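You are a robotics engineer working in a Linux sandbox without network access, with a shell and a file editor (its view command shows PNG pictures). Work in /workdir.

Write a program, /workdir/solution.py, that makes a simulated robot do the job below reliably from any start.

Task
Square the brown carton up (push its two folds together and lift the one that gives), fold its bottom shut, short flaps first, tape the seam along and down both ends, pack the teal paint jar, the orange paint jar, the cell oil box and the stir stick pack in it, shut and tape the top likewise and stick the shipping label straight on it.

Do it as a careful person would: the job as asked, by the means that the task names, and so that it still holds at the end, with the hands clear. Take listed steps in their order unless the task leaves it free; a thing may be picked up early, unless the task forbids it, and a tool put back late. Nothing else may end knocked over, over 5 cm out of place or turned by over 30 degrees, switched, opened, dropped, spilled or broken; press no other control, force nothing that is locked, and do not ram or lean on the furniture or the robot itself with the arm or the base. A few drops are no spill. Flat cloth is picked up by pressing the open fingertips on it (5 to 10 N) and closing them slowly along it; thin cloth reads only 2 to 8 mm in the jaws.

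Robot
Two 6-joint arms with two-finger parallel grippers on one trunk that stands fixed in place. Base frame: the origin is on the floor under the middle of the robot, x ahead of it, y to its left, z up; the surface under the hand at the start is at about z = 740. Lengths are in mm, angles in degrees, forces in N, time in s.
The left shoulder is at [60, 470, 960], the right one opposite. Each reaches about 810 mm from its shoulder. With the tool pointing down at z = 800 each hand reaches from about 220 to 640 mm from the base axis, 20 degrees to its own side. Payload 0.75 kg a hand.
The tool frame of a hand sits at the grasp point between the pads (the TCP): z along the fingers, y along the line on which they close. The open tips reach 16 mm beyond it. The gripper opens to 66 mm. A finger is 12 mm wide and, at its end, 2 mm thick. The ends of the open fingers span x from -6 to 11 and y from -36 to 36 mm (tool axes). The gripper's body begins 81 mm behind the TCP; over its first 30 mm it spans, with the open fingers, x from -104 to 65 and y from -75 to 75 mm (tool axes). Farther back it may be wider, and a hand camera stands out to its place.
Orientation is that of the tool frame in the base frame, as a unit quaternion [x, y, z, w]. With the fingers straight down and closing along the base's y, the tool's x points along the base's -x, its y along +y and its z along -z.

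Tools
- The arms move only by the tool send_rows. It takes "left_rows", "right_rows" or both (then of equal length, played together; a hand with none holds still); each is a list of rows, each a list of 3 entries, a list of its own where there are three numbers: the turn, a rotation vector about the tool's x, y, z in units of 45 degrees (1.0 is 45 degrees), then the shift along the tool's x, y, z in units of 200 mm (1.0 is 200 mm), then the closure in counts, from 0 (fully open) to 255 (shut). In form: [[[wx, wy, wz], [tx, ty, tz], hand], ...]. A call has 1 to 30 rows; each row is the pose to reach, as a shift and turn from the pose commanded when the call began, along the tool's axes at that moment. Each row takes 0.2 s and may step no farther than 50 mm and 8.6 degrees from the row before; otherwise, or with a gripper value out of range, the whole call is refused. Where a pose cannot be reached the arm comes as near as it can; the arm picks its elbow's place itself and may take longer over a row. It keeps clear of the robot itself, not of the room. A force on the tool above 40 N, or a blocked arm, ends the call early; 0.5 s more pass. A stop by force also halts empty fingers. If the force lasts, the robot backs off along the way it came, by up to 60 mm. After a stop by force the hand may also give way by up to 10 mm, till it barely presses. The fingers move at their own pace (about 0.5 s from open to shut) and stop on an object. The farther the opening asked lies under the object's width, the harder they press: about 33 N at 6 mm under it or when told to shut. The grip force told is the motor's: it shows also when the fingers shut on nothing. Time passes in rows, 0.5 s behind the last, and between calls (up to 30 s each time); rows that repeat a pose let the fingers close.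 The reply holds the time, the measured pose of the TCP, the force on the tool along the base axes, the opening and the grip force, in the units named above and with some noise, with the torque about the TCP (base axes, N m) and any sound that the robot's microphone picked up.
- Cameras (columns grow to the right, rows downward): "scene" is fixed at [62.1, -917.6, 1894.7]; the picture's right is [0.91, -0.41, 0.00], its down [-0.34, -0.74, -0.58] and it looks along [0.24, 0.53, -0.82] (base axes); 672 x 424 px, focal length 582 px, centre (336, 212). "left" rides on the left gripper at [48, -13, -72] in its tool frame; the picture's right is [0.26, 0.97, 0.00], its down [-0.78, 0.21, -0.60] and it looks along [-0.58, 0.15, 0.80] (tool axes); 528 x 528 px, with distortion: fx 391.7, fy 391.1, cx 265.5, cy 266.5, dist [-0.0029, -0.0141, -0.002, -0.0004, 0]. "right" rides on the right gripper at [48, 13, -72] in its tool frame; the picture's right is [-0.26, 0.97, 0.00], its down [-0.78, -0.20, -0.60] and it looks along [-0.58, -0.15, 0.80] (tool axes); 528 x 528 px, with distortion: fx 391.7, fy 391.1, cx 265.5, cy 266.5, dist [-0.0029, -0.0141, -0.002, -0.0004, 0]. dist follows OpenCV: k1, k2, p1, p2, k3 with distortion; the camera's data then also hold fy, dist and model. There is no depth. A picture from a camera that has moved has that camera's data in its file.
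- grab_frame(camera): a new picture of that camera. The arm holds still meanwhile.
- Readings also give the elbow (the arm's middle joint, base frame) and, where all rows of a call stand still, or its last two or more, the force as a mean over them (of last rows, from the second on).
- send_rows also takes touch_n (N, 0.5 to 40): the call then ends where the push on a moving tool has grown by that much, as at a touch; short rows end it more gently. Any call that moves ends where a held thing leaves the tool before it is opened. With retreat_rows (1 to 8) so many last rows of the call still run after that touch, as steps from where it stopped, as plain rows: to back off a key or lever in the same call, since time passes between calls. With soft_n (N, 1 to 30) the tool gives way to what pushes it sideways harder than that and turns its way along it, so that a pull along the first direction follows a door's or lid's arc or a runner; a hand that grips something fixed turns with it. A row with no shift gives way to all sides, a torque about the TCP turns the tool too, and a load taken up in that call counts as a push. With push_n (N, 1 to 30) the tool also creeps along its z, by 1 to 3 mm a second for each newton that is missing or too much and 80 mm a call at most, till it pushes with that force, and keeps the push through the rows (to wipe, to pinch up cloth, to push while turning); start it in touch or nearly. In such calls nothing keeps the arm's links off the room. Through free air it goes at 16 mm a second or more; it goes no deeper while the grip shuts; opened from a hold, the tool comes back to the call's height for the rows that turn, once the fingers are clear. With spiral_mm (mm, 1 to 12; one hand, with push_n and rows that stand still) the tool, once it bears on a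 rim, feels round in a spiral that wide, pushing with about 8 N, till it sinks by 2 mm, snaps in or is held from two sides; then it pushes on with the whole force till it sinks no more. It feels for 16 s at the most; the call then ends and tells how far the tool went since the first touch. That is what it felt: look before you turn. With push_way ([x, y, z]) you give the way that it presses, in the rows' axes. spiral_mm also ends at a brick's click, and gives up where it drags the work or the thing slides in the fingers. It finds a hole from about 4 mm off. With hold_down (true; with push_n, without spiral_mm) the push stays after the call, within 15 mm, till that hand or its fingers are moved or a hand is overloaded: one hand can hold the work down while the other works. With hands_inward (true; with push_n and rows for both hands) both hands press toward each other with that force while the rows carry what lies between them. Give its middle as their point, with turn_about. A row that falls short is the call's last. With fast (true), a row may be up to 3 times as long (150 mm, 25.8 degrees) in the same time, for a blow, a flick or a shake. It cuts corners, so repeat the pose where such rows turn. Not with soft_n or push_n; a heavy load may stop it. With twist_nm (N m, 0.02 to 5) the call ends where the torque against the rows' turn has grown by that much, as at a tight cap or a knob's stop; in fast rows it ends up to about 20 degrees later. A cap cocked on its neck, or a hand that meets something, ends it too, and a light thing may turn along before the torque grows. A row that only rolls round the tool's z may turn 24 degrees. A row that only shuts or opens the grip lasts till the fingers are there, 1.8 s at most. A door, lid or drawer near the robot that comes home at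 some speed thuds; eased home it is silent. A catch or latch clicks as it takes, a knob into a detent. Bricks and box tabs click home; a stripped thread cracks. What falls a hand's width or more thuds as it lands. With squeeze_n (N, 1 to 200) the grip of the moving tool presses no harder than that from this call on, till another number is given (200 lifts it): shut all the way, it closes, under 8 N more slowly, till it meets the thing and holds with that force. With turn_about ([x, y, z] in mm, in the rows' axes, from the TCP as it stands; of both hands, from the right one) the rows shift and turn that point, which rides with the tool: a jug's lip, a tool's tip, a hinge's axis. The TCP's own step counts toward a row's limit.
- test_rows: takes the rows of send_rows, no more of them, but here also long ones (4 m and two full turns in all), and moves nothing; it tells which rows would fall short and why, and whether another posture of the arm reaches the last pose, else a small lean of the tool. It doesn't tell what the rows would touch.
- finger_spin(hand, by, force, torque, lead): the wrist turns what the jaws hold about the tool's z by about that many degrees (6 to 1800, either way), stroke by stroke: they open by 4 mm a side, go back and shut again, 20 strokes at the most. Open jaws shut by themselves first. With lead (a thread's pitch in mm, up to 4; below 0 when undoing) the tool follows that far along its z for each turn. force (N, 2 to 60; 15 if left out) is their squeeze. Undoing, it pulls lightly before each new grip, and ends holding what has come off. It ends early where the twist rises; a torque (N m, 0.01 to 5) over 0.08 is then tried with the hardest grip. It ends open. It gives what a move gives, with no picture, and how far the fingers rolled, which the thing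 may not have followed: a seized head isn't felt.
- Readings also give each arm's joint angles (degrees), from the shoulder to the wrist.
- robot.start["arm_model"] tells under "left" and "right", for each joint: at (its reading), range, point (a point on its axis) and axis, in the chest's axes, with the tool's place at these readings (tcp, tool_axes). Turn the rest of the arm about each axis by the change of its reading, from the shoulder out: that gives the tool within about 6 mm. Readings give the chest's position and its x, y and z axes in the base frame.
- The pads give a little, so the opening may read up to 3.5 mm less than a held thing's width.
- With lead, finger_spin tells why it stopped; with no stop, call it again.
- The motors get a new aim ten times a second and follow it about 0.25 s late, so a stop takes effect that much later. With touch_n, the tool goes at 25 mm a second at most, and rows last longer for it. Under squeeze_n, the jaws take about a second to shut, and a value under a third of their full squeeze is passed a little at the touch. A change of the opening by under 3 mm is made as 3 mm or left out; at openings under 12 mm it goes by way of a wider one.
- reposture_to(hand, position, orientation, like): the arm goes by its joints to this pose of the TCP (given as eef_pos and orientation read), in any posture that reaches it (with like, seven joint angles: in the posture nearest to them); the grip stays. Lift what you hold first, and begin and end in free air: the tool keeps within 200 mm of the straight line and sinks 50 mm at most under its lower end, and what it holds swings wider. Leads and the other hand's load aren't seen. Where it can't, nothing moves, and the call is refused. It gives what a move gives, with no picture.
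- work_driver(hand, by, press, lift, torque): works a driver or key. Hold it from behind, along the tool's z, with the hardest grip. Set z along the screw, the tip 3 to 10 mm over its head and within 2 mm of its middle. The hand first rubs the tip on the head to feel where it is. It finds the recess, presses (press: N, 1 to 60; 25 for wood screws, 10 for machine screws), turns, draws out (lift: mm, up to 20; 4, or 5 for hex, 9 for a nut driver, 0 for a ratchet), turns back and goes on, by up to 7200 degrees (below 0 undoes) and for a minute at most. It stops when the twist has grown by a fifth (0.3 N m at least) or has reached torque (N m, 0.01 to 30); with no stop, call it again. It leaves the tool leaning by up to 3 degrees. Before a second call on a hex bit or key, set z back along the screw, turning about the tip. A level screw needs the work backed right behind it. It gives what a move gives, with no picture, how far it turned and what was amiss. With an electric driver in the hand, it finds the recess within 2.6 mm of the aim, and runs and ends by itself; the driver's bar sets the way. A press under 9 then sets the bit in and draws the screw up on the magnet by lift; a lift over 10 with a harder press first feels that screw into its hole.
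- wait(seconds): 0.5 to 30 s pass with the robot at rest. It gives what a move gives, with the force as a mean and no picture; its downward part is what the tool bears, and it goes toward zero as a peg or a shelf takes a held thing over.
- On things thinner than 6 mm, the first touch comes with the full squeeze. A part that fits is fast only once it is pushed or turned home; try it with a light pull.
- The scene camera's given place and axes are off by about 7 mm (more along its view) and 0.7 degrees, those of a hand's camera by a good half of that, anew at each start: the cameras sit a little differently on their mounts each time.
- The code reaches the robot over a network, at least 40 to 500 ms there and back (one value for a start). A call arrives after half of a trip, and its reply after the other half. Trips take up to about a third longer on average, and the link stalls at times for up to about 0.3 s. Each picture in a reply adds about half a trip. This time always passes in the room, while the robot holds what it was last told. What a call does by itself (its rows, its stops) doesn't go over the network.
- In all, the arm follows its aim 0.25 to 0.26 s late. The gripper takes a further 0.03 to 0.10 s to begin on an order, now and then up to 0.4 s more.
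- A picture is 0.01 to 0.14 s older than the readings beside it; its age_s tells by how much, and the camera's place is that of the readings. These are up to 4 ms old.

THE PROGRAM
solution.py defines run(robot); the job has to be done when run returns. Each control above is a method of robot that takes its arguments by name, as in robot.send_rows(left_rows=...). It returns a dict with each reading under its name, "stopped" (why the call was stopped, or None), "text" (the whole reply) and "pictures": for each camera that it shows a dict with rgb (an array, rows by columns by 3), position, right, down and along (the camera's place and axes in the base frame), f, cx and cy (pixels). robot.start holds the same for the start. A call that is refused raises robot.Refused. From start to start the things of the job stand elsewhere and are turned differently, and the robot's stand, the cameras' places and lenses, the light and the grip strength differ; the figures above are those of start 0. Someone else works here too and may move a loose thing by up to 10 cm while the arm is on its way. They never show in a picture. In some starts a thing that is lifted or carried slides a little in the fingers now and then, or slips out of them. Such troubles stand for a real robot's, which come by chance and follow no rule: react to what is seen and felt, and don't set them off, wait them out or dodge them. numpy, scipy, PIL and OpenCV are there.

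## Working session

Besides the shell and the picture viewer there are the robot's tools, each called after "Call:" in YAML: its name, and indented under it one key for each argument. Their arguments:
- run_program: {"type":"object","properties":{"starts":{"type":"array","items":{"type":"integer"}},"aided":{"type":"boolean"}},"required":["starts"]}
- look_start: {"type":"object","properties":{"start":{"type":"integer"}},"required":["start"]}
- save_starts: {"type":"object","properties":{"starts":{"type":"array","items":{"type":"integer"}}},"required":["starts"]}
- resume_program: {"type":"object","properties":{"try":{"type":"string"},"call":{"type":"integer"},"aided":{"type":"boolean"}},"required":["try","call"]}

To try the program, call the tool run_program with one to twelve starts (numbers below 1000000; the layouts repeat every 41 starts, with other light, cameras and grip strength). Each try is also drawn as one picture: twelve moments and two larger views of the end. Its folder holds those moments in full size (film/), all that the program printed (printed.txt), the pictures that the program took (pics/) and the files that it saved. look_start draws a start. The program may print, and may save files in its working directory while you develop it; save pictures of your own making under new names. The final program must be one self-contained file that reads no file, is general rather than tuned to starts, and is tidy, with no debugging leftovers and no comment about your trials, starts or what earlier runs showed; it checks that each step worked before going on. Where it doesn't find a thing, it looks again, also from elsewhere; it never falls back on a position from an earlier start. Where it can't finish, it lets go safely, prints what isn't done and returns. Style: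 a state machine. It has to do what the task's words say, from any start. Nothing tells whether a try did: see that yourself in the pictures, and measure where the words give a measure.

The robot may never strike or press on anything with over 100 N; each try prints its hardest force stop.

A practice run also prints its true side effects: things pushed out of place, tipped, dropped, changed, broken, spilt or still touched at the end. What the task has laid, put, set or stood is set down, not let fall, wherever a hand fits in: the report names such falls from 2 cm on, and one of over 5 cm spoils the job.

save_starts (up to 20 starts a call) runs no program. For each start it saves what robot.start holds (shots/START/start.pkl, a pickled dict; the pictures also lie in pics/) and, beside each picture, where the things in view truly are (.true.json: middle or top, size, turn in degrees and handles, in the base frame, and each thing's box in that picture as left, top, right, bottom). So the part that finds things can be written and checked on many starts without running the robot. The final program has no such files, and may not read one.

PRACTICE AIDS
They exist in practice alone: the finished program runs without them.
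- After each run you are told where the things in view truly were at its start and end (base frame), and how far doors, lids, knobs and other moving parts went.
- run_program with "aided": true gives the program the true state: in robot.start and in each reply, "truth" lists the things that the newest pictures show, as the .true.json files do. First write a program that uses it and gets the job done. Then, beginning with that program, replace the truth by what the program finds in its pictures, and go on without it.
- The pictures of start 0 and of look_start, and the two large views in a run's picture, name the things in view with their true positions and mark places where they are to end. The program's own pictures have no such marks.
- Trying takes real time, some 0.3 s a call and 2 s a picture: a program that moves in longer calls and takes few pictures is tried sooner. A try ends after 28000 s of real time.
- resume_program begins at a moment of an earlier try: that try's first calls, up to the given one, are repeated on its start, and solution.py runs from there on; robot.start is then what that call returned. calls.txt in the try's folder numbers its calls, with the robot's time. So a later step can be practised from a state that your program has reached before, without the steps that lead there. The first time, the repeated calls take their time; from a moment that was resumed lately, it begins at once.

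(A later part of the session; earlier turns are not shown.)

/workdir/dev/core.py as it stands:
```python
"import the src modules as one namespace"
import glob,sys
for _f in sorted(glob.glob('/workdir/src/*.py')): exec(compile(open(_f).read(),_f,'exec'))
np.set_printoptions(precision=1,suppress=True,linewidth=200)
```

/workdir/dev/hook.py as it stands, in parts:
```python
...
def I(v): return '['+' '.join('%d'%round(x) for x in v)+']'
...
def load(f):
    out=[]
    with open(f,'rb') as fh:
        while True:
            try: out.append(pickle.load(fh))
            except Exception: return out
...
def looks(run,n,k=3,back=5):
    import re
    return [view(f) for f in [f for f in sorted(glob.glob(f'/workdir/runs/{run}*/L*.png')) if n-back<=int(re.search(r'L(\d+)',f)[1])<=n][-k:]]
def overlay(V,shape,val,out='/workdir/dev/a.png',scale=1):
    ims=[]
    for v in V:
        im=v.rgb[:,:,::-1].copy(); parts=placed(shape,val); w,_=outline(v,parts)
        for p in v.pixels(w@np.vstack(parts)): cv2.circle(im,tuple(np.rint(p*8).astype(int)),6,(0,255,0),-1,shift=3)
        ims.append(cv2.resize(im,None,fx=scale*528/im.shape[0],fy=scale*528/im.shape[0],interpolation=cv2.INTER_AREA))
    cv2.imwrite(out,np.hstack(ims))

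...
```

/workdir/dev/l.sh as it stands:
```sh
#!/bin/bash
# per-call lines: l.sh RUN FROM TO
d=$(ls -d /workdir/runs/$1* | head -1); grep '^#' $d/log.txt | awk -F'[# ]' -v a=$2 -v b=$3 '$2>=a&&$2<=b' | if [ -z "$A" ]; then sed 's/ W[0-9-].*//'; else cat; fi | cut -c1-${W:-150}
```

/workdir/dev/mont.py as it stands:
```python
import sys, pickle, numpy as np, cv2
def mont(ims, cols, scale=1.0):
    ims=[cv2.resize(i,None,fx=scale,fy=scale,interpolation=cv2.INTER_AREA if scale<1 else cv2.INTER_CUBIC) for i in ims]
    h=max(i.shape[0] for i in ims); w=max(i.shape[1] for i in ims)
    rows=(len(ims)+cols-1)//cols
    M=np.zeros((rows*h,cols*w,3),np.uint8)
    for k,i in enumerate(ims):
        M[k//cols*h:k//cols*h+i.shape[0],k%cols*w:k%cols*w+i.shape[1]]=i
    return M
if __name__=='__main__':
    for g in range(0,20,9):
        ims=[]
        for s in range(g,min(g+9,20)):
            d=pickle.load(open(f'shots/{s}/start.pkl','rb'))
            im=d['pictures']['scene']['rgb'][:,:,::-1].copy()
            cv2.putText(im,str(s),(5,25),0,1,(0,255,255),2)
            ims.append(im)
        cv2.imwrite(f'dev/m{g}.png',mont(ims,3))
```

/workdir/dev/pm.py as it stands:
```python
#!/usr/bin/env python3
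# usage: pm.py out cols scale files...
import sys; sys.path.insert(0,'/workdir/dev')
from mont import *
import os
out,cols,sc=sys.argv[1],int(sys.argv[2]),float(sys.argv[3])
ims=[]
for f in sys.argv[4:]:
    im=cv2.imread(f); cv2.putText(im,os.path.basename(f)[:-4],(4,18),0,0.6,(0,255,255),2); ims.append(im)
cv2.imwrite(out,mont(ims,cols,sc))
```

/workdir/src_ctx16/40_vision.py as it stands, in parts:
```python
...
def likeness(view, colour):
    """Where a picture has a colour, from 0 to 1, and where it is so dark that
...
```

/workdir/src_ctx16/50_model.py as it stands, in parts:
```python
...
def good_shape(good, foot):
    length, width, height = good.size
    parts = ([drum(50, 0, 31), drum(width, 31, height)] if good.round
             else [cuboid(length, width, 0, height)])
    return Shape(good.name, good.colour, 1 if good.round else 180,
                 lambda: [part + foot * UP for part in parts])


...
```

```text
truly, parts that move: brown carton left bottom flap turns from 90 (shut) to 0 (open) degrees: 0 at the start, 0 to 163.3 on the way, 89.7 at the end; brown carton left wall turns from 90 (shut) to 0 (open) degrees: 2 at the start, 2 to 135 on the way, 89.3 at the end; brown carton front bottom flap turns from 90 (shut) to 0 (open) degrees: 0 at the start, -2.1 to 90.6 on the way, 90 at the end; brown carton left top flap turns from 90 (shut) to 0 (open) degrees: 0 at the start, 0 to 161.8 on the way, 92.9 at the end; brown carton front top flap turns from 90 (shut) to 0 (open) degrees: 0 at the start, -1.7 to 90.5 on the way, 90.5 at the end; brown carton back bottom flap turns from 90 (shut) to 0 (open) degrees: 0 at the start, -18 to 90.7 on the way, 90 at the end; brown carton back wall turns from 90 (shut) to 0 (open) degrees: 178 at the start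, 45 to 178 on the way, 90.7 at the end; brown carton back top flap turns from 90 (shut) to 0 (open) degrees: 0 at the start, -0.9 to 90.5 on the way, 90.4 at the end

start 144: the program ran to its end; ended at 1276 s after 757 calls; force stops 1, the hardest at 40 N; side effects: none; picture: runs/137_start144/film.png
truly, at the start (base frame, mm): brown carton middle [341.0, -152.0, 742.0], turned -71.0 degrees; teal paint jar middle [418.0, 189.0, 769.0], turned -106.0 degrees; brown carton inside top [299.0, -167.0, 818.0], turned -71.0 degrees; orange paint jar middle [391.0, 93.0, 769.0], turned -106.0 degrees; cell oil box middle [326.0, 231.0, 766.0], turned -106.0 degrees; stir stick pack middle [298.0, 132.0, 761.0], turned -106.0 degrees; shipping label middle [565.0, 13.0, 815.0], turned -122.0 degrees; order board middle [352.0, 156.0, 744.0], turned -106.0 degrees; brown carton left wall middle [332.0, -124.0, 748.0], turned to 2.0 degrees (shut 90.0, open 0.0); brown carton left top flap middle [412.0, -96.0, 748.0], turned to 0.0 degrees (shut 90.0, open 0.0); brown carton left bottom flap middle [251.0, -152.0, 748.0], turned to 0.0 degrees (shut 90.0, open 0.0); rumpled yellow t-shirt middle [607.0, 233.0, 776.0], its own corners (two of the hem, then the upper outer ends) [[607.0, 313.0, 742.0], [618.0, 240.0, 742.0], [515.0, 186.0, 741.0], [690.0, 288.0, 741.0]], the middle of its top edge [594.0, 151.0, 745.0], 19% lying open; brown carton front top flap middle [425.0, -124.0, 742.0], turned to 0.0 degrees (shut 90.0, open 0.0); brown carton front bottom flap middle [257.0, -181.0, 742.0], turned to 0.0 degrees (shut 90.0, open 0.0); brown carton back wall middle [390.0, -294.0, 751.0], turned to 178.0 degrees (shut 90.0, open 0.0);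 label feeder middle [587.0, -1.0, 777.0], turned -122.0 degrees
truly, at the end (base frame, mm): brown carton middle [436.0, -214.0, 792.0], turned -87.0 degrees; teal paint jar middle [405.0, -233.0, 767.0], turned -109.0 degrees; cell oil box middle [328.0, -227.0, 805.0], turned 94.0 degrees; stir stick pack middle [303.0, 120.0, 761.0], turned -104.0 degrees; shipping label middle [565.0, 13.0, 815.0], turned -122.0 degrees; brown carton right top flap middle [365.0, -327.0, 877.0], turned to 0.1 degrees (shut 90.0, open 0.0); brown carton back top flap middle [283.0, -226.0, 881.0], turned to 1.2 degrees (shut 90.0, open 0.0); brown carton front top flap middle [435.0, -214.0, 881.0], turned to 0.6 degrees (shut 90.0, open 0.0); brown carton right wall middle [365.0, -327.0, 792.0], turned to 88.9 degrees (shut 90.0, open 0.0); red tape gun middle [450.0, -606.0, 777.0], turned -15.0 degrees; tape gun board middle [447.0, -612.0, 744.0], turned -107.0 degrees; brown carton right bottom flap middle [362.0, -289.0, 746.0], turned to 90.1 degrees (shut 90.0, open 0.0); brown carton back wall middle [282.0, -226.0, 792.0], turned to 91.1 degrees (shut 90.0, open 0.0); brown carton left top flap middle [353.0, -114.0, 877.0], turned to 0.2 degrees (shut 90.0, open 0.0)
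truly, parts that move: brown carton left wall turns from 90 (shut) to 0 (open) degrees: 2 at the start, 2 to 135 on the way, 88.9 at the end; brown carton left top flap turns from 90 (shut) to 0 (open) degrees: 0 at the start, 0 to 0.2 on the way, 0.2 at the end; brown carton left bottom flap turns from 90 (shut) to 0 (open) degrees: 0 at the start, 0 to 159.6 on the way, 91.2 at the end; brown carton front top flap turns from 90 (shut) to 0 (open) degrees: 0 at the start, 0 to 3.4 on the way, 0.6 at the end; brown carton front bottom flap turns from 90 (shut) to 0 (open) degrees: 0 at the start, -2.9 to 90.5 on the way, 90.4 at the end; brown carton back wall turns from 90 (shut) to 0 (open) degrees: 178 at the start, 45 to 178 on the way, 91.1 at the end; brown carton back bottom flap turns from 90 (shut) to 0 (open) degrees: 0 at the start, -17.5 to 90.6 on the way, 90.4 at the end; brown carton back top flap turns from 90 (shut) to 0 (open) degrees: 0 at the start, -0.3 to 4.1 on the way, 1.2 at the end

start 145: the program ran to its end; ended at 1931 s after 1000 calls; force stops 0; side effects: none; picture: runs/137_start145/film.png
truly, at the start (base frame, mm): brown carton middle [407.0, -249.0, 742.0], turned -62.0 degrees; teal paint jar middle [340.0, 240.0, 769.0], turned -17.0 degrees; brown carton inside top [368.0, -270.0, 818.0], turned -62.0 degrees; orange paint jar middle [436.0, 211.0, 769.0], turned -17.0 degrees; cell oil box middle [297.0, 149.0, 766.0], turned -17.0 degrees; stir stick pack middle [396.0, 119.0, 761.0], turned -17.0 degrees; shipping label middle [575.0, 5.0, 815.0], turned -74.0 degrees; order board middle [373.0, 173.0, 744.0], turned -17.0 degrees; brown carton left wall middle [393.0, -223.0, 748.0], turned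 to 2.0 degrees (shut 90.0, open 0.0); brown carton left bottom flap middle [318.0, -262.0, 748.0], turned to 0.0 degrees (shut 90.0, open 0.0); label feeder middle [600.0, 12.0, 777.0], turned -74.0 degrees; brown carton front bottom flap middle [329.0, -291.0, 742.0], turned to 0.0 degrees (shut 90.0, open 0.0); brown carton left top flap middle [468.0, -183.0, 748.0], turned to 0.0 degrees (shut 90.0, open 0.0); rumpled yellow t-shirt middle [607.0, 233.0, 776.0], its own corners (two of the hem, then the upper outer ends) [[607.0, 313.0, 742.0], [618.0, 240.0, 742.0], [515.0, 186.0, 741.0], [690.0, 288.0, 741.0]], the middle of its top edge [594.0, 151.0, 745.0], 19% lying open; brown carton front top flap middle [486.0, -207.0, 742.0], turned to 0.0 degrees (shut 90.0, open 0.0); brown carton back wall middle [478.0, -382.0, 751.0], turned to 178.0 degrees (shut 90.0, open 0.0)
truly, at the end (base frame, mm): brown carton middle [409.0, -165.0, 792.0], turned -42.0 degrees; shipping label middle [385.0, -197.0, 845.0], turned -132.0 degrees; brown carton back top flap middle [332.0, -251.0, 843.0], turned to 90.6 degrees (shut 90.0, open 0.0); brown carton back wall middle [307.0, -279.0, 792.0], turned to 89.8 degrees (shut 90.0, open 0.0); red tape gun middle [455.0, -617.0, 777.0], turned -2.0 degrees; brown carton front top flap middle [384.0, -194.0, 843.0], turned to 90.6 degrees (shut 90.0, open 0.0); brown carton left top flap middle [307.0, -177.0, 836.0], turned to 94.5 degrees (shut 90.0, open 0.0); tape gun board middle [450.0, -625.0, 744.0], turned -94.0 degrees
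truly, parts that move: brown carton left wall turns from 90 (shut) to 0 (open) degrees: 2 at the start, 2 to 135 on the way, 90.2 at the end; brown carton left bottom flap turns from 90 (shut) to 0 (open) degrees: 0 at the start, 0 to 157 on the way, 89.7 at the end; brown carton front bottom flap turns from 90 (shut) to 0 (open) degrees: 0 at the start, -2.3 to 90.7 on the way, 90 at the end; brown carton left top flap turns from 90 (shut) to 0 (open) degrees: 0 at the start, 0 to 161.8 on the way, 94.5 at the end; brown carton front top flap turns from 90 (shut) to 0 (open) degrees: 0 at the start, -1.3 to 90.7 on the way, 90.6 at the end; brown carton back wall turns from 90 (shut) to 0 (open) degrees: 178 at the start, 45 to 178 on the way, 89.8 at the end; brown carton back bottom flap turns from 90 (shut) to 0 (open) degrees: 0 at the start, -17.3 to 90.8 on the way, 90 at the end; brown carton right bottom flap turns from 90 (shut) to 0 (open) degrees: -0 at the start, -0 to 168 on the way, 89.7 at the end

start 146: the program ran to its end; ended at 1748 s after 979 calls; force stops 0; side effects: none; picture: runs/137_start146/film.png
truly, at the start (base frame, mm): brown carton middle [400.0, -217.0, 742.0], turned -90.0 degrees; teal paint jar middle [435.0, 69.0, 769.0], turned -177.0 degrees; brown carton inside top [355.0, -217.0, 818.0], turned -90.0 degrees; orange paint jar middle [335.0, 63.0, 769.0], turned -177.0 degrees; cell oil box middle [444.0, 169.0, 766.0], turned -177.0 degrees; stir stick pack middle [342.0, 164.0, 761.0], turned -177.0 degrees; shipping label middle [554.0, 3.0, 815.0], turned -90.0 degrees; brown carton left bottom flap middle [315.0, -187.0, 748.0], turned to 0.0 degrees (shut 90.0, open 0.0); brown carton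 front bottom flap middle [311.0, -217.0, 742.0], turned to 0.0 degrees (shut 90.0, open 0.0); brown carton left wall middle [400.0, -187.0, 748.0], turned to 2.0 degrees (shut 90.0, open 0.0); brown carton back bottom flap middle [311.0, -367.0, 751.0], turned to 0.0 degrees (shut 90.0, open 0.0); brown carton back wall middle [400.0, -367.0, 751.0], turned to 178.0 degrees (shut 90.0, open 0.0); brown carton left top flap middle [485.0, -187.0, 748.0], turned to 0.0 degrees (shut 90.0, open 0.0); brown carton front top flap middle [489.0, -217.0, 742.0], turned to 0.0 degrees (shut 90.0, open 0.0); order board middle [382.0, 121.0, 744.0], turned -177.0 degrees; brown carton back top flap middle [489.0, -367.0, 751.0], turned to 0.0 degrees (shut 90.0, open 0.0)
truly, at the end (base frame, mm): brown carton middle [405.0, -102.0, 792.0], turned -38.0 degrees; shipping label middle [382.0, -135.0, 845.0], turned -128.0 degrees; brown carton right top flap middle [413.0, -206.0, 838.0], turned to 92.2 degrees (shut 90.0, open 0.0); brown carton back top flap middle [337.0, -195.0, 843.0], turned to 90.3 degrees (shut 90.0, open 0.0); red tape gun middle [442.0, -619.0, 777.0], turned 2.0 degrees; brown carton back wall middle [314.0, -225.0, 792.0], turned to 91.7 degrees (shut 90.0, open 0.0); tape gun board middle [440.0, -627.0, 744.0], turned -90.0 degrees; brown carton front top flap middle [382.0, -132.0, 843.0], turned to 90.3 degrees (shut 90.0, open 0.0)
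truly, parts that move: brown carton left bottom flap turns from 90 (shut) to 0 (open) degrees: 0 at the start, 0 to 156.8 on the way, 89.7 at the end; brown carton front bottom flap turns from 90 (shut) to 0 (open) degrees: 0 at the start, -2.2 to 90.4 on the way, 90 at the end; brown carton left wall turns from 90 (shut) to 0 (open) degrees: 2 at the start, 2 to 135 on the way, 88.3 at the end; brown carton back bottom flap turns from 90 (shut) to 0 (open) degrees: 0 at the start, -17.8 to 90.6 on the way, 90 at the end; brown carton back wall turns from 90 (shut) to 0 (open) degrees: 178 at the start, 45 to 178 on the way, 91.7 at the end; brown carton left top flap turns from 90 (shut) to 0 (open) degrees: 0 at the start, 0 to 159.7 on the way, 90.6 at the end; brown carton front top flap turns from 90 (shut) to 0 (open) degrees: 0 at the start, -1.5 to 90.4 on the way, 90.3 at the end; brown carton back top flap turns from 90 (shut) to 0 (open) degrees: 0 at the start, -1.2 to 90.4 on the way, 90.3 at the end

start 148: the program ran to its end; ended at 1916 s after 1015 calls; force stops 0; side effects: none; picture: runs/137_start148/film.png
truly, at the start (base frame, mm): brown carton middle [433.0, -253.0, 742.0], turned -110.0 degrees; teal paint jar middle [423.0, 110.0, 769.0], turned -83.0 degrees; brown carton inside top [391.0, -238.0, 818.0], turned -110.0 degrees; orange paint jar middle [435.0, 11.0, 769.0], turned -83.0 degrees; cell oil box middle [322.0, 112.0, 766.0], turned -83.0 degrees; stir stick pack middle [335.0, 10.0, 761.0], turned -83.0 degrees; shipping label middle [562.0, 7.0, 815.0], turned -90.0 degrees; brown carton back wall middle [383.0, -394.0, 751.0], turned to 178.0 degrees (shut 90.0, open 0.0); brown carton back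 bottom flap middle [299.0, -364.0, 751.0], turned to 0.0 degrees (shut 90.0, open 0.0); brown carton front bottom flap middle [349.0, -223.0, 742.0], turned to 0.0 degrees (shut 90.0, open 0.0); brown carton left wall middle [443.0, -224.0, 748.0], turned to 2.0 degrees (shut 90.0, open 0.0); brown carton left bottom flap middle [363.0, -196.0, 748.0], turned to 0.0 degrees (shut 90.0, open 0.0); brown carton back top flap middle [466.0, -424.0, 751.0], turned to 0.0 degrees (shut 90.0, open 0.0); brown carton front top flap middle [517.0, -282.0, 742.0], turned to 0.0 degrees (shut 90.0, open 0.0); brown carton left top flap middle [523.0, -253.0, 748.0], turned to 0.0 degrees (shut 90.0, open 0.0); order board middle [375.0, 54.0, 744.0], turned -83.0 degrees
truly, at the end (base frame, mm): brown carton middle [413.0, -152.0, 792.0], turned -40.0 degrees; shipping label middle [382.0, -185.0, 845.0], turned -132.0 degrees; brown carton back top flap middle [341.0, -242.0, 843.0], turned to 90.4 degrees (shut 90.0, open 0.0); red tape gun middle [425.0, -618.0, 777.0], turned -1.0 degrees; brown carton back wall middle [317.0, -271.0, 792.0], turned to 91.3 degrees (shut 90.0, open 0.0); brown carton front top flap middle [389.0, -181.0, 843.0], turned to 90.4 degrees (shut 90.0, open 0.0); tape gun board middle [420.0, -626.0, 744.0], turned -92.0 degrees; brown carton left top flap middle [313.0, -167.0, 838.0], turned to 92.0 degrees (shut 90.0, open 0.0)
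truly, parts that move: brown carton back wall turns from 90 (shut) to 0 (open) degrees: 178 at the start, 45 to 178 on the way, 91.3 at the end; brown carton back bottom flap turns from 90 (shut) to 0 (open) degrees: 0 at the start, -17.4 to 90.7 on the way, 90 at the end; brown carton front bottom flap turns from 90 (shut) to 0 (open) degrees: 0 at the start, -2.1 to 90.5 on the way, 90 at the end; brown carton left wall turns from 90 (shut) to 0 (open) degrees: 2 at the start, 2 to 135 on the way, 88.7 at the end; brown carton left bottom flap turns from 90 (shut) to 0 (open) degrees: 0 at the start, 0 to 159.7 on the way, 89.7 at the end; brown carton back top flap turns from 90 (shut) to 0 (open) degrees: 0 at the start, -1.4 to 90.4 on the way, 90.4 at the end; brown carton front top flap turns from 90 (shut) to 0 (open) degrees: 0 at the start, -1.7 to 90.5 on the way, 90.4 at the end; brown carton left top flap turns from 90 (shut) to 0 (open) degrees: 0 at the start, 0 to 159.8 on the way, 92 at the end

start 149: the program ran to its end; ended at 2003 s after 961 calls; force stops 0; side effects: none; picture: runs/137_start149/film.png
truly, at the start (base frame, mm): brown carton middle [363.0, -252.0, 742.0], turned -96.0 degrees; teal paint jar middle [430.0, 126.0, 769.0], turned -98.0 degrees; brown carton inside top [319.0, -248.0, 818.0], turned -96.0 degrees; orange paint jar middle [416.0, 27.0, 769.0], turned -98.0 degrees; cell oil box middle [333.0, 155.0, 766.0], turned -98.0 degrees; stir stick pack middle [319.0, 53.0, 761.0], turned -98.0 degrees; shipping label middle [542.0, 1.0, 815.0], turned -89.0 degrees; brown carton left wall middle [366.0, -222.0, 748.0], turned to 2.0 degrees (shut 90.0, open 0.0); brown carton left bottom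 flap middle [282.0, -214.0, 748.0], turned to 0.0 degrees (shut 90.0, open 0.0); brown carton front bottom flap middle [275.0, -243.0, 742.0], turned to 0.0 degrees (shut 90.0, open 0.0); brown carton left top flap middle [451.0, -231.0, 748.0], turned to 0.0 degrees (shut 90.0, open 0.0); brown carton front top flap middle [452.0, -261.0, 742.0], turned to 0.0 degrees (shut 90.0, open 0.0); brown carton back wall middle [348.0, -401.0, 751.0], turned to 178.0 degrees (shut 90.0, open 0.0); brown carton back bottom flap middle [260.0, -392.0, 751.0], turned to 0.0 degrees (shut 90.0, open 0.0); order board middle [369.0, 84.0, 744.0], turned -98.0 degrees; brown carton back top flap middle [436.0, -410.0, 751.0], turned to 0.0 degrees (shut 90.0, open 0.0)
truly, at the end (base frame, mm): brown carton middle [415.0, -121.0, 792.0], turned -38.0 degrees; shipping label middle [386.0, -155.0, 845.0], turned -131.0 degrees; brown carton back top flap middle [345.0, -213.0, 843.0], turned to 90.6 degrees (shut 90.0, open 0.0); red tape gun middle [460.0, -613.0, 777.0], turned -7.0 degrees; tape gun board middle [449.0, -620.0, 744.0], turned -100.0 degrees; brown carton front top flap middle [391.0, -151.0, 843.0], turned to 90.6 degrees (shut 90.0, open 0.0); brown carton left top flap middle [314.0, -139.0, 836.0], turned to 94.9 degrees (shut 90.0, open 0.0)
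truly, parts that move: brown carton left wall turns from 90 (shut) to 0 (open) degrees: 2 at the start, 2 to 135 on the way, 89.1 at the end; brown carton left bottom flap turns from 90 (shut) to 0 (open) degrees: 0 at the start, 0 to 163.9 on the way, 89.7 at the end; brown carton front bottom flap turns from 90 (shut) to 0 (open) degrees: 0 at the start, -2.1 to 90.7 on the way, 90 at the end; brown carton left top flap turns from 90 (shut) to 0 (open) degrees: 0 at the start, 0 to 160.9 on the way, 94.9 at the end; brown carton front top flap turns from 90 (shut) to 0 (open) degrees: 0 at the start, -1.6 to 90.7 on the way, 90.6 at the end; brown carton back wall turns from 90 (shut) to 0 (open) degrees: 178 at the start, 45 to 178 on the way, 90.9 at the end; brown carton back bottom flap turns from 90 (shut) to 0 (open) degrees: 0 at the start, -18.4 to 90.7 on the way, 90 at the end; brown carton back top flap turns from 90 (shut) to 0 (open) degrees: 0 at the start, -1.8 to 90.6 on the way, 90.6 at the end
```

```bash
cd /workdir; grep -E 'TROUBLE|FAILED|SHORT|thud|STOPPED' runs/137_*/log.txt | cut -c10-220; sed -n '/== pack cell oil/,$p' runs/137_start144/log.txt | head -120 | cut -c1-170
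```

```text
start124/log.txt:! TROUBLE 106 clear space: the stir stick pack is not to be seen ['68:87', '76:101', '65:101', '65:95']
start138/log.txt:! TROUBLE 142 square up: a finger slipped over its fold ['70:105', '70:87', '00:25']
start142/log.txt:    STOPPED 455 stopped in row 8 (right hand): the held thing left the tool; the commanded pose is now the measured 
start142/log.txt:! TROUBLE 457 pack teal jar: stopped in row 8 (right hand): the held thing left the tool; the commanded pose is now the measured one ['76:200', '76:188', '76:124', '20:107']
start144/log.txt:! TROUBLE 234 fold bottom short flaps: a short flap does not go in far enough ['72:101', '72:84', '00:25']
start144/log.txt:! TROUBLE 656 pack stir sticks: the stir stick pack seems to have moved ['76:199', '76:159', '76:113', '65:113']
start144/log.txt:! TROUBLE 679 pack stir sticks: the fingers met the stir stick pack ['76:199', '76:159', '76:115', '00:25']
start144/log.txt:    STOPPED 703 stopped in row 1 (left hand): the force on the tool passed its limit at 40 N (the readings are from 
start144/log.txt:! TROUBLE 705 pack stir sticks: stopped in row 1 (left hand): the force on the tool passed its limit at 40 N (the readings are from after the stop); the commanded pose is now the measured one ['
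start144/log.txt:! TROUBLE 726 pack stir sticks: the stir stick pack seems to have moved ['76:199', '76:159', '76:113', '65:113']
start144/log.txt:! TROUBLE 749 pack stir sticks: the fingers met the stir stick pack ['76:199', '76:159', '76:115', '00:25']
start145/log.txt:! TROUBLE 244 fold bottom short flaps: a short flap does not go in far enough ['72:101', '72:84', '00:25']
start145/log.txt:! TROUBLE 657 pack stir sticks: the stir stick pack seems to have moved ['76:199', '76:159', '76:113', '65:113']
start146/log.txt:! TROUBLE 248 fold bottom short flaps: a short flap does not go in far enough ['72:101', '72:84', '00:25']
start148/log.txt:! TROUBLE 451 pack teal jar: the teal paint jar seems to have moved ['76:199', '76:159', '76:113', '65:113']
start148/log.txt:! TROUBLE 475 pack teal jar: the fingers met the teal paint jar ['76:199', '76:159', '76:115', '00:25']
start148/log.txt:! TROUBLE 500 pack teal jar: the fingers met the teal paint jar ['76:199', '76:159', '76:115', '00:25']
start149/log.txt:    STOPPED 446 stopped in row 7 (left hand): the held thing left the tool; the commanded pose is now the measured o
start149/log.txt:! TROUBLE 448 pack teal jar: stopped in row 7 (left hand): the held thing left the tool; the commanded pose is now the measured one ['76:199', '76:160', '76:124', '20:107']
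== pack cell oil @588
#590 l [240 288 936] e[1 2 0] F[1 -1 4] g66 W88 B:91,-,90,90 T:0,0,0,1
  loc #592 cell o q81 [328 231 163] d[1 0 -1] 
#593 l [229 4 1062] e[0 2 -1] F[-3 8 -4] g66 W88 B:-,90,90,90 T:0,0,0,1
#595 r [207 -306 1139] e[0 -1 0] F[3 3 4] g64 W88 B:91,-,-,90 T:0,0,0,1
  loc #597 carton q80 [362 -221 94 0 1 4]  W88 B:91,-,-,90 T:0,0,0,1
#598 l [237 286 937] e[-2 0 0] F[4 -5 3] g66 W88 B:-,-,-,90 T:0,0,0,1
  loc #600 cell o q81 [328 232 164] d[2 0 0] 
#601 l [330 231 854] e[0 0 0] F[-5 4 0] g59 W88 T:0,0,0,1
#602 l [330 232 810] e[0 0 1] F[2 -1 4] g59 W88 B:91,-,-,- T:0,0,0,1
  con #603 cell o q83 [327 232 164] d[0 1 0] 
#604 l [329 233 794] e[0 1 2] F[1 -2 4] g59 W88 B:91,-,-,- T:0,0,0,1
#605 l [327 232 778] e[-1 0 0] F[1 -2 4] g59 W88 B:91,-,-,- T:0,0,0,1
#606 l [328 231 765] e[-1 -1 1] F[2 0 4] g59 W88 B:91,-,-,- T:0,0,0,1
#607 l [328 232 764] e[-1 0 0] F[1 -2 4] g39 W88 B:91,-,-,- T:0,0,0,1
#608 l [328 232 764] e[-1 0 0] F[1 -1 2] g39 W88 B:91,-,-,- T:0,0,0,1
#609 l [328 232 820] e[-2 0 1] F[-1 0 -6] g39 W88 B:91,-,-,- T:0,0,0,1
#610 l [352 -12 822] e[0 1 3] F[-7 13 0] g39 W88 B:91,90,90,- T:0,-,0,1
#611 l [352 -12 782] e[1 1 4] F[2 -1 2] g39 W88 B:91,90,90,- T:0,-,0,1
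#612 l [350 -11 777] e[-1 2 -1] F[-6 13 0] g39 W88 B:91,90,90,- T:0,-,0,1
#613 l [350 -11 766] e[-2 2 0] F[1 -3 2] g39 W88 B:91,90,90,- T:0,-,0,1
#614 l [350 -13 755] e[-1 0 -1] F[-6 11 6] g39 W88 B:91,90,90,- T:0,-,0,1
#615 l [351 -14 753] e[-1 0 -3] F[-1 -1 2] g49 W88 B:91,90,90,- T:0,-,0,1
#616 l [350 -12 781] e[-2 1 -5] F[1 -1 -6] g49 W88 B:91,90,90,- T:0,-,0,1
#617 l [347 28 867] e[-2 1 1] F[6 -13 -1] g49 W88 B:91,-,90,- T:0,0,0,1
#618 l [373 469 1114] e[-2 1 -1] F[7 0 4] g49 W88 B:-,90,-,- T:0,0,0,1
#619 r [277 -91 929] e[0 -2 1] F[-4 -7 -1] g64 W88 B:91,90,90,- T:0,0,0,1
  loc #621 cell o q90 [350 -14 5] d[0 0 1] 
#622 r [354 -15 967] e[0 -1 1] F[-5 -11 -3] g59 W88 B:91,-,90,- T:0,0,0,1
#623 r [352 -15 802] e[-2 -1 1] F[0 -1 3] g59 W88 B:91,-,90,- T:0,-,0,1
#624 r [354 -14 800] e[0 -1 -1] F[-5 -9 2] g59 W88 B:91,-,90,- T:0,-,0,1
  con #625 cell o q92 [349 -14 4] d[-1 1 0] 
#626 r [354 -14 784] e[1 0 0] F[1 3 3] g59 W88 B:91,-,90,- T:0,-,0,1
#627 r [353 -14 771] e[0 -1 1] F[0 1 3] g59 W88 B:91,-,90,- T:0,-,0,1
#628 r [353 -15 755] e[0 -1 -1] F[-4 -8 3] g59 W88 B:91,-,90,- T:0,-,0,1
#629 r [353 -13 755] e[0 0 -1] F[6 12 -1] g40 W88 B:91,-,90,- T:0,-,0,1
#630 r [353 -12 755] e[0 1 -1] F[6 10 0] g39 W88 B:91,-,90,- T:0,-,0,1
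#631 r [352 -14 777] e[-2 0 1] F[3 6 -7] g39 W88 B:91,-,90,- T:0,-,0,1
#633 r [336 -226 967] e[0 -1 1] F[-8 -6 -3] g39 W88 B:91,-,90,- T:0,0,0,1
#634 r [325 -229 881] e[0 -2 0] F[2 1 3] g39 W88 B:91,-,90,- T:0,0,0,1
#635 r [325 -229 830] e[-1 -2 2] F[2 1 4] g39 W88 B:91,-,90,- T:0,0,0,1
#636 r [326 -227 827] e[0 0 -1] F[-4 -3 1] g39 W88 B:91,-,90,- T:0,0,0,1
#637 r [325 -227 815] e[-1 0 -1] F[2 2 3] g39 W88 B:91,-,90,- T:0,0,0,1
#638 r [325 -227 806] e[0 0 0] F[0 1 5] g39 W88 B:91,-,90,- T:0,0,0,1
#639 r [326 -227 804] e[0 0 -2] F[0 0 2] g49 W88 B:91,-,90,- T:0,0,0,1
#640 r [325 -227 836] e[-1 0 0] F[-1 -1 -6] g49 W88 B:91,-,90,- T:0,0,0,1
#641 r [335 -225 965] e[-2 0 -1] F[0 0 -4] g49 W88 B:91,-,90,- T:0,0,0,1
    [('teal', '[-15 42]', 742.0, 6, -109), ('oran', '[-14 -32]', 743.0, 6, 71), ('cell', '[-4 -35]', 785.0, 6, 94)] W88 B:91,-,90,90 T:0,0,0,1
== pack stir sticks @641
#643 l [227 206 932] e[1 1 0] F[0 0 5] g66 W88 B:-,-,90,90 T:0,0,0,1
  loc #645 stir s q48,68,20,0 [300 132 73] d[1 -1 -1] 
#646 l [228 5 1063] e[-1 2 0] F[-3 8 -4] g66 W88 B:91,90,90,90 T:0,0,0,1
#648 r [207 -307 1138] e[1 -2 -1] F[4 2 3] g66 W88 B:91,-,-,90 T:0,0,0,1
  loc #650 carton q78 [362 -221 94 1 1 4]  W88 B:91,-,-,90 T:0,0,0,1
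#651 l [223 206 933] e[-3 2 1] F[4 -8 1] g66 W88 B:91,-,-,- T:0,0,0,1
  loc #653 stir s q50,50,17,0 [310 127 74] d[12 -6 0] 
#654 l [308 126 850] e[-2 0 2] F[-5 6 1] g58 W88 B:91,-,90,- T:0,0,0,1
#655 l [309 126 804] e[-1 0 1] F[0 -2 4] g58 W88 B:91,-,90,- T:0,0,0,1
  con #656 stir s q93
! TROUBLE 656 pack stir sticks: the stir stick pack seems to have moved ['76:199', '76:159', '76:113', '65:113']
#657 l [309 126 803] e[-1 0 0] F[1 -2 4] g66 W88 B:91,-,90,90 T:0,0,-,1
#658 r [207 -307 1138] e[1 -2 -1] F[2 2 3] g66 W88 B:91,-,90,90 T:0,0,-,1
#659 r [376 -468 1108] e[0 2 -4] F[-1 0 3] g66 W88 B:91,-,-,- T:0,0,0,1
#660 l [309 127 853] e[-2 1 0] F[0 -1 -6] g66 W88 B:91,-,-,- T:0,0,0,1
#661 l [374 469 1114] e[-1 1 0] F[6 0 4] g66 W88 B:-,90,-,- T:0,0,0,1
    [('teal', '[-15 42]', 742.0, 6, -109), ('cell', '[-4 -35]', 785.0, 6, 94)] W88 B:-,90,-,- T:0,0,0,1
== pack stir sticks @661
#663 l [235 199 931] e[0 0 0] F[1 -1 5] g66 W88 B:-,90,-,- T:0,0,0,1
  loc #665 stir s q46,62,0,22 [299 132 74] d[1 0 0] 
#666 l [229 4 1063] e[0 2 -1] F[-3 8 -5] g66 W88 B:-,90,-,- T:0,0,0,1
#668 r [206 -307 1139] e[0 -2 0] F[1 1 -3] g66 W88 B:91,-,-,90 T:0,0,0,1
  loc #670 carton q76 [363 -221 94 1 0 4]  W88 B:91,-,90,90 T:0,0,0,1
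#671 l [223 205 931] e[-2 0 0] F[4 -7 1] g66 W88 B:91,-,-,90 T:0,0,0,1
  loc #673 stir s q50,50,19,0 [310 127 74] d[11 -6 0] 
#674 l [308 128 851] e[-1 2 3] F[-5 6 1] g58 W88 B:91,-,90,- T:0,0,0,1
#675 l [309 126 804] e[-1 0 1] F[1 -1 3] g58 W88 B:91,-,90,- T:0,0,0,1
  con #676 stir s q93 [310 127 74] d[11 -6 0] 
#677 l [309 126 787] e[0 0 1] F[1 -1 3] g58 W88 B:91,-,90,90 T:0,0,-,1
#678 l [309 125 776] e[-1 0 4] F[0 1 9] g58 W88 B:91,-,90,90 T:0,0,-,1
#679 l [311 123 775] e[1 -3 17] F[-6 9 34] g59 W88 B:91,-,90,90 T:0,0,-,1
! TROUBLE 679 pack stir sticks: the fingers met the stir stick pack ['76:199', '76:159', '76:115', '00:25']
#680 l [315 121 776] e[5 -5 18] F[0 5 29] g66 W88 B:91,-,90,90 T:0,0,-,1
#681 r [206 -307 1140] e[0 -2 0] F[2 1 -2] g66 W88 B:91,-,90,90 T:0,0,-,1
#682 r [378 -470 1110] e[2 1 -2] F[-1 0 3] g66 W88 B:91,-,90,90 T:0,0,-,1
#683 l [310 127 808] e[0 1 0] F[0 0 -5] g66 W88 B:91,-,-,90 T:0,0,0,1
#684 l [309 128 857] e[-1 2 -1] F[1 0 -6] g66 W88 B:91,-,-,- T:0,0,0,1
#685 l [373 469 1113] e[-2 1 -1] F[5 0 2] g66 W88 B:-,90,-,- T:0,0,0,1
    [('teal', '[-15 42]', 742.0, 6, -109), ('cell', '[-4 -35]', 785.0, 6, 94)] W88 B:-,90,-,- T:0,0,0,1
== pack stir sticks @685
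#687 l [234 200 931] e[-1 1 -1] F[1 0 4] g66 W88 B:-,90,-,- T:0,0,0,1
  loc #689 stir s q51,50,21,0 [311 124 75] d[10 -6 0] 
#690 l [229 5 1062] e[0 3 -1] F[-3 6 -3] g66 W88 B:-,90,-,- T:0,0,0,1
#692 r [207 -307 1138] e[0 -2 -2] F[1 0 -4] g66 W88 B:91,-,-,90 T:0,0,0,1
  loc #694 carton q74 [362 -221 94 1 0 4]  W88 B:91,90,-,90 T:0,0,0,1
#695 l [235 195 933] e[-1 -1 1] F[4 -8 0] g66 W88 B:91,-,-,90 T:0,0,0,1
  loc #697 stir s q49,50,0,0 [311 125 75] d[10 -5 0] 
#698 l [310 124 850] e[-1 1 2] F[-5 6 1] g58 W88 B:91,-,90,- T:0,0,0,1
#699 l [310 124 804] e[-1 0 1] F[1 -2 3] g58 W88 B:91,-,90,- T:0,0,0,1
  con #700 stir s q93 [311 125 75] d[10 -5 0] 
#701 l [309 124 788] e[-1 1 2] F[1 -2 3] g58 W88 B:91,-,90,90 T:0,0,-,1
#702 l [310 124 775] e[-1 1 3] F[-2 2 13] g58 W88 B:91,-,90,90 T:0,0,-,1
    STOPPED 703 stopped in row 1 (left hand): the force on the tool passed its limit at 40 N (the readings are from 
#705 l [313 121 776] e[0 0 0] F[4 -4 2] g58 W88 B:91,-,90,90 T:0,0,-,1
! TROUBLE 705 pack stir sticks: stopped in row 1 (left hand): the force on the tool passed its limit at 40 N (the readings are from after the stop); the commanded pose is
#706 l [314 120 776] e[1 -1 1] F[5 -6 1] g66 W88 B:91,-,90,90 T:0,0,-,1
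#707 r [207 -307 1138] e[0 0 0] F[0 -1 -1] g66 W88 B:91,-,90,90 T:0,0,-,1
#708 r [376 -470 1110] e[-1 0 -2] F[0 0 4] g66 W88 B:91,-,90,90 T:0,0,-,1
#709 l [312 121 825] e[0 0 -1] F[1 0 -5] g66 W88 B:91,-,-,90 T:0,0,0,1
#710 l [313 122 874] e[0 1 -2] F[0 0 -6] g66 W88 B:91,-,-,- T:0,0,0,1
#711 l [374 469 1114] e[-1 0 0] F[6 0 3] g66 W88 B:-,90,-,- T:0,0,0,1
    [('teal', '[-14 42]', 742.0, 6, -109), ('cell', '[-4 -35]', 785.0, 6, 94)] W88 B:-,90,-,- T:0,0,0,1
== pack stir sticks @711
#713 l [235 197 930] e[-1 0 -2] F[0 1 3] g66 W88 B:91,-,-,- T:0,0,0,1
  loc #715 stir s q49,49,20,0 [314 120 75] d[11 -6 0] 
#716 l [231 4 1062] e[2 1 -1] F[-2 8 -4] g66 W88 B:-,90,-,- T:0,0,0,1
#718 r [207 -305 1139] e[1 0 0] F[1 0 -4] g66 W88 B:91,-,-,90 T:0,0,0,1
  loc #720 carton q77 [362 -221 94 1 0 4]  W88 B:91,-,90,90 T:0,0,0,1
#721 l [239 192 932] e[1 0 0] F[5 -7 0] g66 W88 B:91,-,-,90 T:0,0,0,1
  loc #723 stir s q46,47,0,23 [313 121 75] d[10 -5 0] 
#724 l [312 120 849] e[-1 1 1] F[-5 5 2] g58 W88 B:91,-,90,- T:0,0,0,1
```

```bash
cd /workdir; sed -n '/== clear space/,/== bring/p' runs/137_start124/log.txt | cut -c1-150 | grep -v '^#' ; dev/l.sh 137_start148 436 502 | grep -v 'W.*g66' | cut -c1-120 | head -5; sed -n '/== pack teal/,/== pack oran/p' runs/137_start148/log.txt | grep -E 'teal|TROU' | cut -c1-120; cat > dev/t2.py <<'P'
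from hook import *
def show(items,out='/workdir/dev/a.png'):
    rows=[]
    for run,n,good,val,foot in items:
        V=looks(run,n,2,1); sh=good_shape(GOODS[good],foot); overlay(V,sh,val); a=cv2.imread(out)
        L=[cv2.resize(np.dstack([likeness(v,sh.colour)[1]*.5,likeness(v,sh.colour)[0],likeness(v,sh.colour)[0]])*255,None,fx=528/v.rgb.shape[0],fy=528/v.rgb.shape[0]).astype(np.uint8) for v in V[:1]]
        rows.append(np.hstack([a]+L))
    cv2.imwrite(out,np.vstack(rows))
if __name__=='__main__':
    show([('137_start144',653,3,(310,127,74),8),('137_start124',100,3,(418,47,5),8)])
P
cd dev; python3 t2.py
```

```text
== clear space @84
  loc #88 order  q77 [377 88 5 6] d[2 0 0] 
  loc #91 teal p q68 [320 140 8] d[0 2 0] 
  loc #94 orange q78 [419 148 -11] d[1 0 0] 
  loc #97 cell o q84 [315 38 97] d[1 1 2] 
  loc #106 stir s q38,38,29,0,39,0,0,0,31
! TROUBLE 106 clear space: the stir stick pack is not to be seen ['68:87', '76:101', '65:101', '65:95']
== clear space @108
  loc #111 order  q75 [377 89 5 7] d[2 1 0] 
  loc #114 teal p q68 [320 140 9] d[0 2 0] 
  loc #117 orange q79 [419 147 -12] d[1 0 0] 
  loc #120 cell o q85 [315 38 97] d[2 1 2] 
  loc #123 stir s q38,45,29,0 [416 46 5] d[0 -1 0] 
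  loc #134 order  q74 [378 139 4 7] d[3 1 -1] 
  loc #144 order  q76 [378 149 4 6] d[4 0 0] 
== bring carton @142
#437 l [336 247 945] e[-1 0 1] F[6 -6 0] g66
#440 l [229 4 1062] e[0 1 -1] F[-3 8 -5] g66
#442 r [207 -306 1138] e[1 -1 -2] F[-3 -3 -6] g66
#445 l [354 209 944] e[-1 1 0] F[6 -6 -1] g66
#448 l [448 158 860] e[0 0 0] F[-7 7 1] g66
== pack teal jar @434
  loc #439 teal p q39,42 [446 159 -2] d[0 0 0] 
  loc #447 teal p q46,46 [447 158 -2] d[1 -1 0] 
  con #451 teal p q28
! TROUBLE 451 pack teal jar: the teal paint jar seems to have moved ['76:199', '76:159', '76:113', '65:113']
== pack teal jar @456
  loc #460 teal p q44,45 [447 159 -2] d[1 0 0] 
  loc #468 teal p q43,41 [447 158 -2] d[1 -1 0] 
  con #472 teal p q30 [447 156 -6] d[0 -3 0] 
! TROUBLE 475 pack teal jar: the fingers met the teal paint jar ['76:199', '76:159', '76:115', '00:25']
== pack teal jar @481
  loc #485 teal p q42,48 [447 157 -2] d[0 -2 0] 
  loc #493 teal p q48,50 [447 157 -2] d[0 -2 0] 
  con #497 teal p q33 [447 154 -6] d[0 -5 0] 
! TROUBLE 500 pack teal jar: the fingers met the teal paint jar ['76:199', '76:159', '76:115', '00:25']
== pack teal jar @506
  loc #510 teal p q45,45 [448 155 -2] d[0 -3 0] 
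  loc #518 teal p q45,45 [449 155 -2] d[0 -3 0] 
  con #522 teal p q37 [449 153 6] d[1 -5 0] 
  loc #540 teal p q46,49 [347 -16 3] d[-2 -5 0] 
  con #543 teal p q31 [353 -12 5] d[4 -1 0] 
    [('teal', '[-12 31]', 739.0, 88, -86)] W88 B:-,92,90,-
```

View /workdir/dev/a.png

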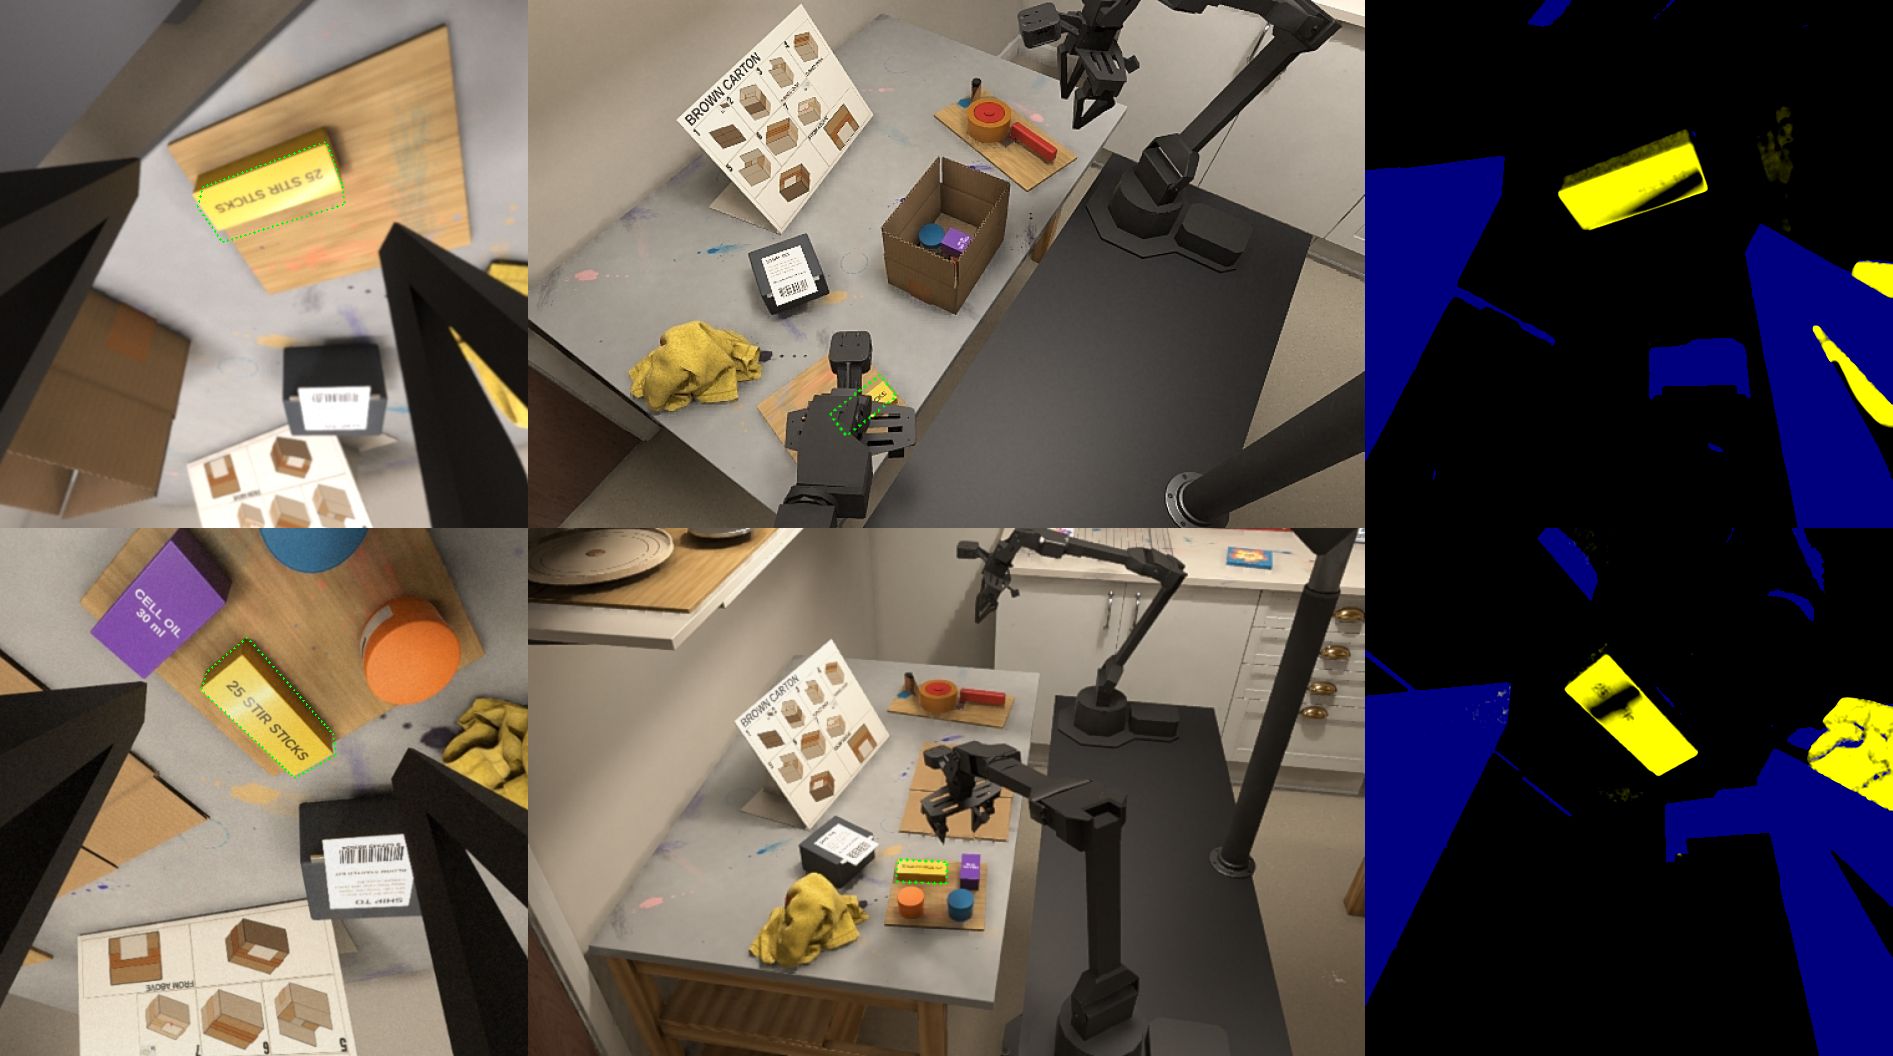

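```bash
cd /workdir/dev; cat > t3.py <<'P'
from hook import *
r=sys.argv[1]; name=sys.argv[2]; last=None
for f in sorted(glob.glob(f'/workdir/runs/{r}/L*.pkl'),key=lambda f:int(f.split('/L')[-1].split('_')[0])):
    d=pickle.load(open(f,'rb'))
    for t in d['truth']:
        if name in t['name']:
            c=vec(*t['centre'],t.get('tilt',0))
            if last is None or norm(c-last)>4: print(f.split('/')[-1],d['state'],I(c),'prev',last is not None and pf)
            last=c; pf=f.split('/')[-1]
P
python3 t3.py 137_start148 teal; grep -E '==|TROU' ../runs/137_start148/log.txt | cut -c1-100 | head -14
```

```text
L003_scene.pkl calibrate [423 110 769 0] prev False
L109_left.pkl clear space [435 134 775 88] prev L100_scene.pkl
L119_left.pkl clear space [441 157 774 88] prev L110_scene.pkl
L539_right.pkl pack teal jar [344 -13 767 88] prev L522_left.pkl
L558_right.pkl pack teal jar [394 -230 770 88] prev L543_right.pkl
L748_right.pkl fold top short flaps [398 -235 770 88] prev L723_scene.pkl
L796_right.pkl fold top short flaps [389 -103 770 88] prev L749_scene.pkl
L822_right.pkl fold top long flaps [387 -97 770 88] prev L804_left.pkl
== calibrate @0
== survey @69
== clear space @84
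== bring carton @118
== square up @150
== stand up @195
== fold bottom short flaps @213
== fold bottom long flaps @291
== tape bottom @316
== turn over @401
== pack teal jar @434
! TROUBLE 451 pack teal jar: the teal paint jar seems to have moved ['76:199', '76:159', '76:113', '
== pack teal jar @456
! TROUBLE 475 pack teal jar: the fingers met the teal paint jar ['76:199', '76:159', '76:115', '00:2
```

```bash
cd /workdir; sed -n '/== clear space/,/== bring/p' runs/137_start148/log.txt | cut -c1-120; python3 dev/pm.py dev/a.png 3 1 runs/137_start148/L087_left.png runs/137_start148/L099_left.png runs/137_start148/L109_left.png; ls runs/137_start148/pics | sed -n 1,400p | tr '\n' ' ' | cut -c1-600
```

```text
== clear space @84
#86 l [249 173 1021] e[1 1 -1] F[-3 5 -4] g66 W2
  loc #88 order  q78 [379 54 97 5] d[-1 -2 0] 
#89 l [339 170 945] e[-2 0 1] F[-6 5 -2] g66 W2
  loc #91 teal p q70 [427 112 -2] d[-1 0 0] 
#92 l [341 105 924] e[1 2 0] F[-3 5 0] g66 W2
  loc #94 orange q84 [439 14 9] d[-1 1 0] 
#95 l [251 184 936] e[0 0 0] F[5 -7 0] g66 W2
  loc #97 cell o q77 [328 114 7] d[1 1 0] 
#98 l [270 91 931] e[-1 2 0] F[-4 8 -2] g66 W2
  loc #100 stir s q61 [340 13 98] d[0 1 1] 
#101 l [396 58 849] e[0 2 1] F[-8 9 1] g0 W2
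#102 l [395 55 762] e[-1 -1 2] F[2 -1 3] g0 W2
#103 l [394 60 750] e[-1 4 2] F[-4 3 20] g0 W2
#104 l [394 60 750] e[-1 4 2] F[-4 1 21] g0 W2
#105 l [397 170 750] e[2 8 2] F[5 -10 8] g0 W2
#106 l [397 170 749] e[2 8 1] F[5 -2 10] g0 W2
#107 l [395 164 847] e[0 2 -1] F[0 -1 -8] g0 W2
#108 l [232 258 1021] e[0 0 -1] F[5 -5 2] g66 W2
  loc #110 order  q72 [383 124 96 6] d[1 -1 0] 
#111 l [398 125 849] e[-1 0 1] F[-7 7 1] g0 W2
#112 l [398 126 762] e[0 0 2] F[1 -1 4] g0 W2
#113 l [395 130 748] e[-3 4 0] F[-3 4 19] g0 W2
#114 l [395 130 748] e[-3 4 0] F[-3 -1 17] g0 W2
#115 l [396 167 748] e[1 5 0] F[6 -10 7] g0 W2
#116 l [396 169 748] e[1 7 0] F[6 -3 6] g0 W2
#117 l [395 162 848] e[0 0 0] F[1 -2 -5] g0 W2
#118 l [232 259 1021] e[0 1 -1] F[5 -6 3] g66 W2
  loc #120 order  q70 [384 145 96 5] d[1 -1 0] 
== bring carton @118
000_left.json 000_left.png 000_right.json 000_right.png 000_scene.json 000_scene.png 003_scene.json 003_scene.png 005_scene.json 005_scene.png 007_left.json 007_left.png 010_left.json 010_left.png 012_left.json 012_left.png 015_left.json 015_left.png 017_left.json 017_left.png 020_left.json 020_left.png 022_left.json 022_left.png 025_left.json 025_left.png 027_left.json 027_left.png 030_left.json 030_left.png 032_left.json 032_left.png 035_left.json 035_left.png 037_left.json 037_left.png 042_left.json 042_left.png 045_left.json 045_left.png 049_right.json 049_right.png 052_right.json 052_righ
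```

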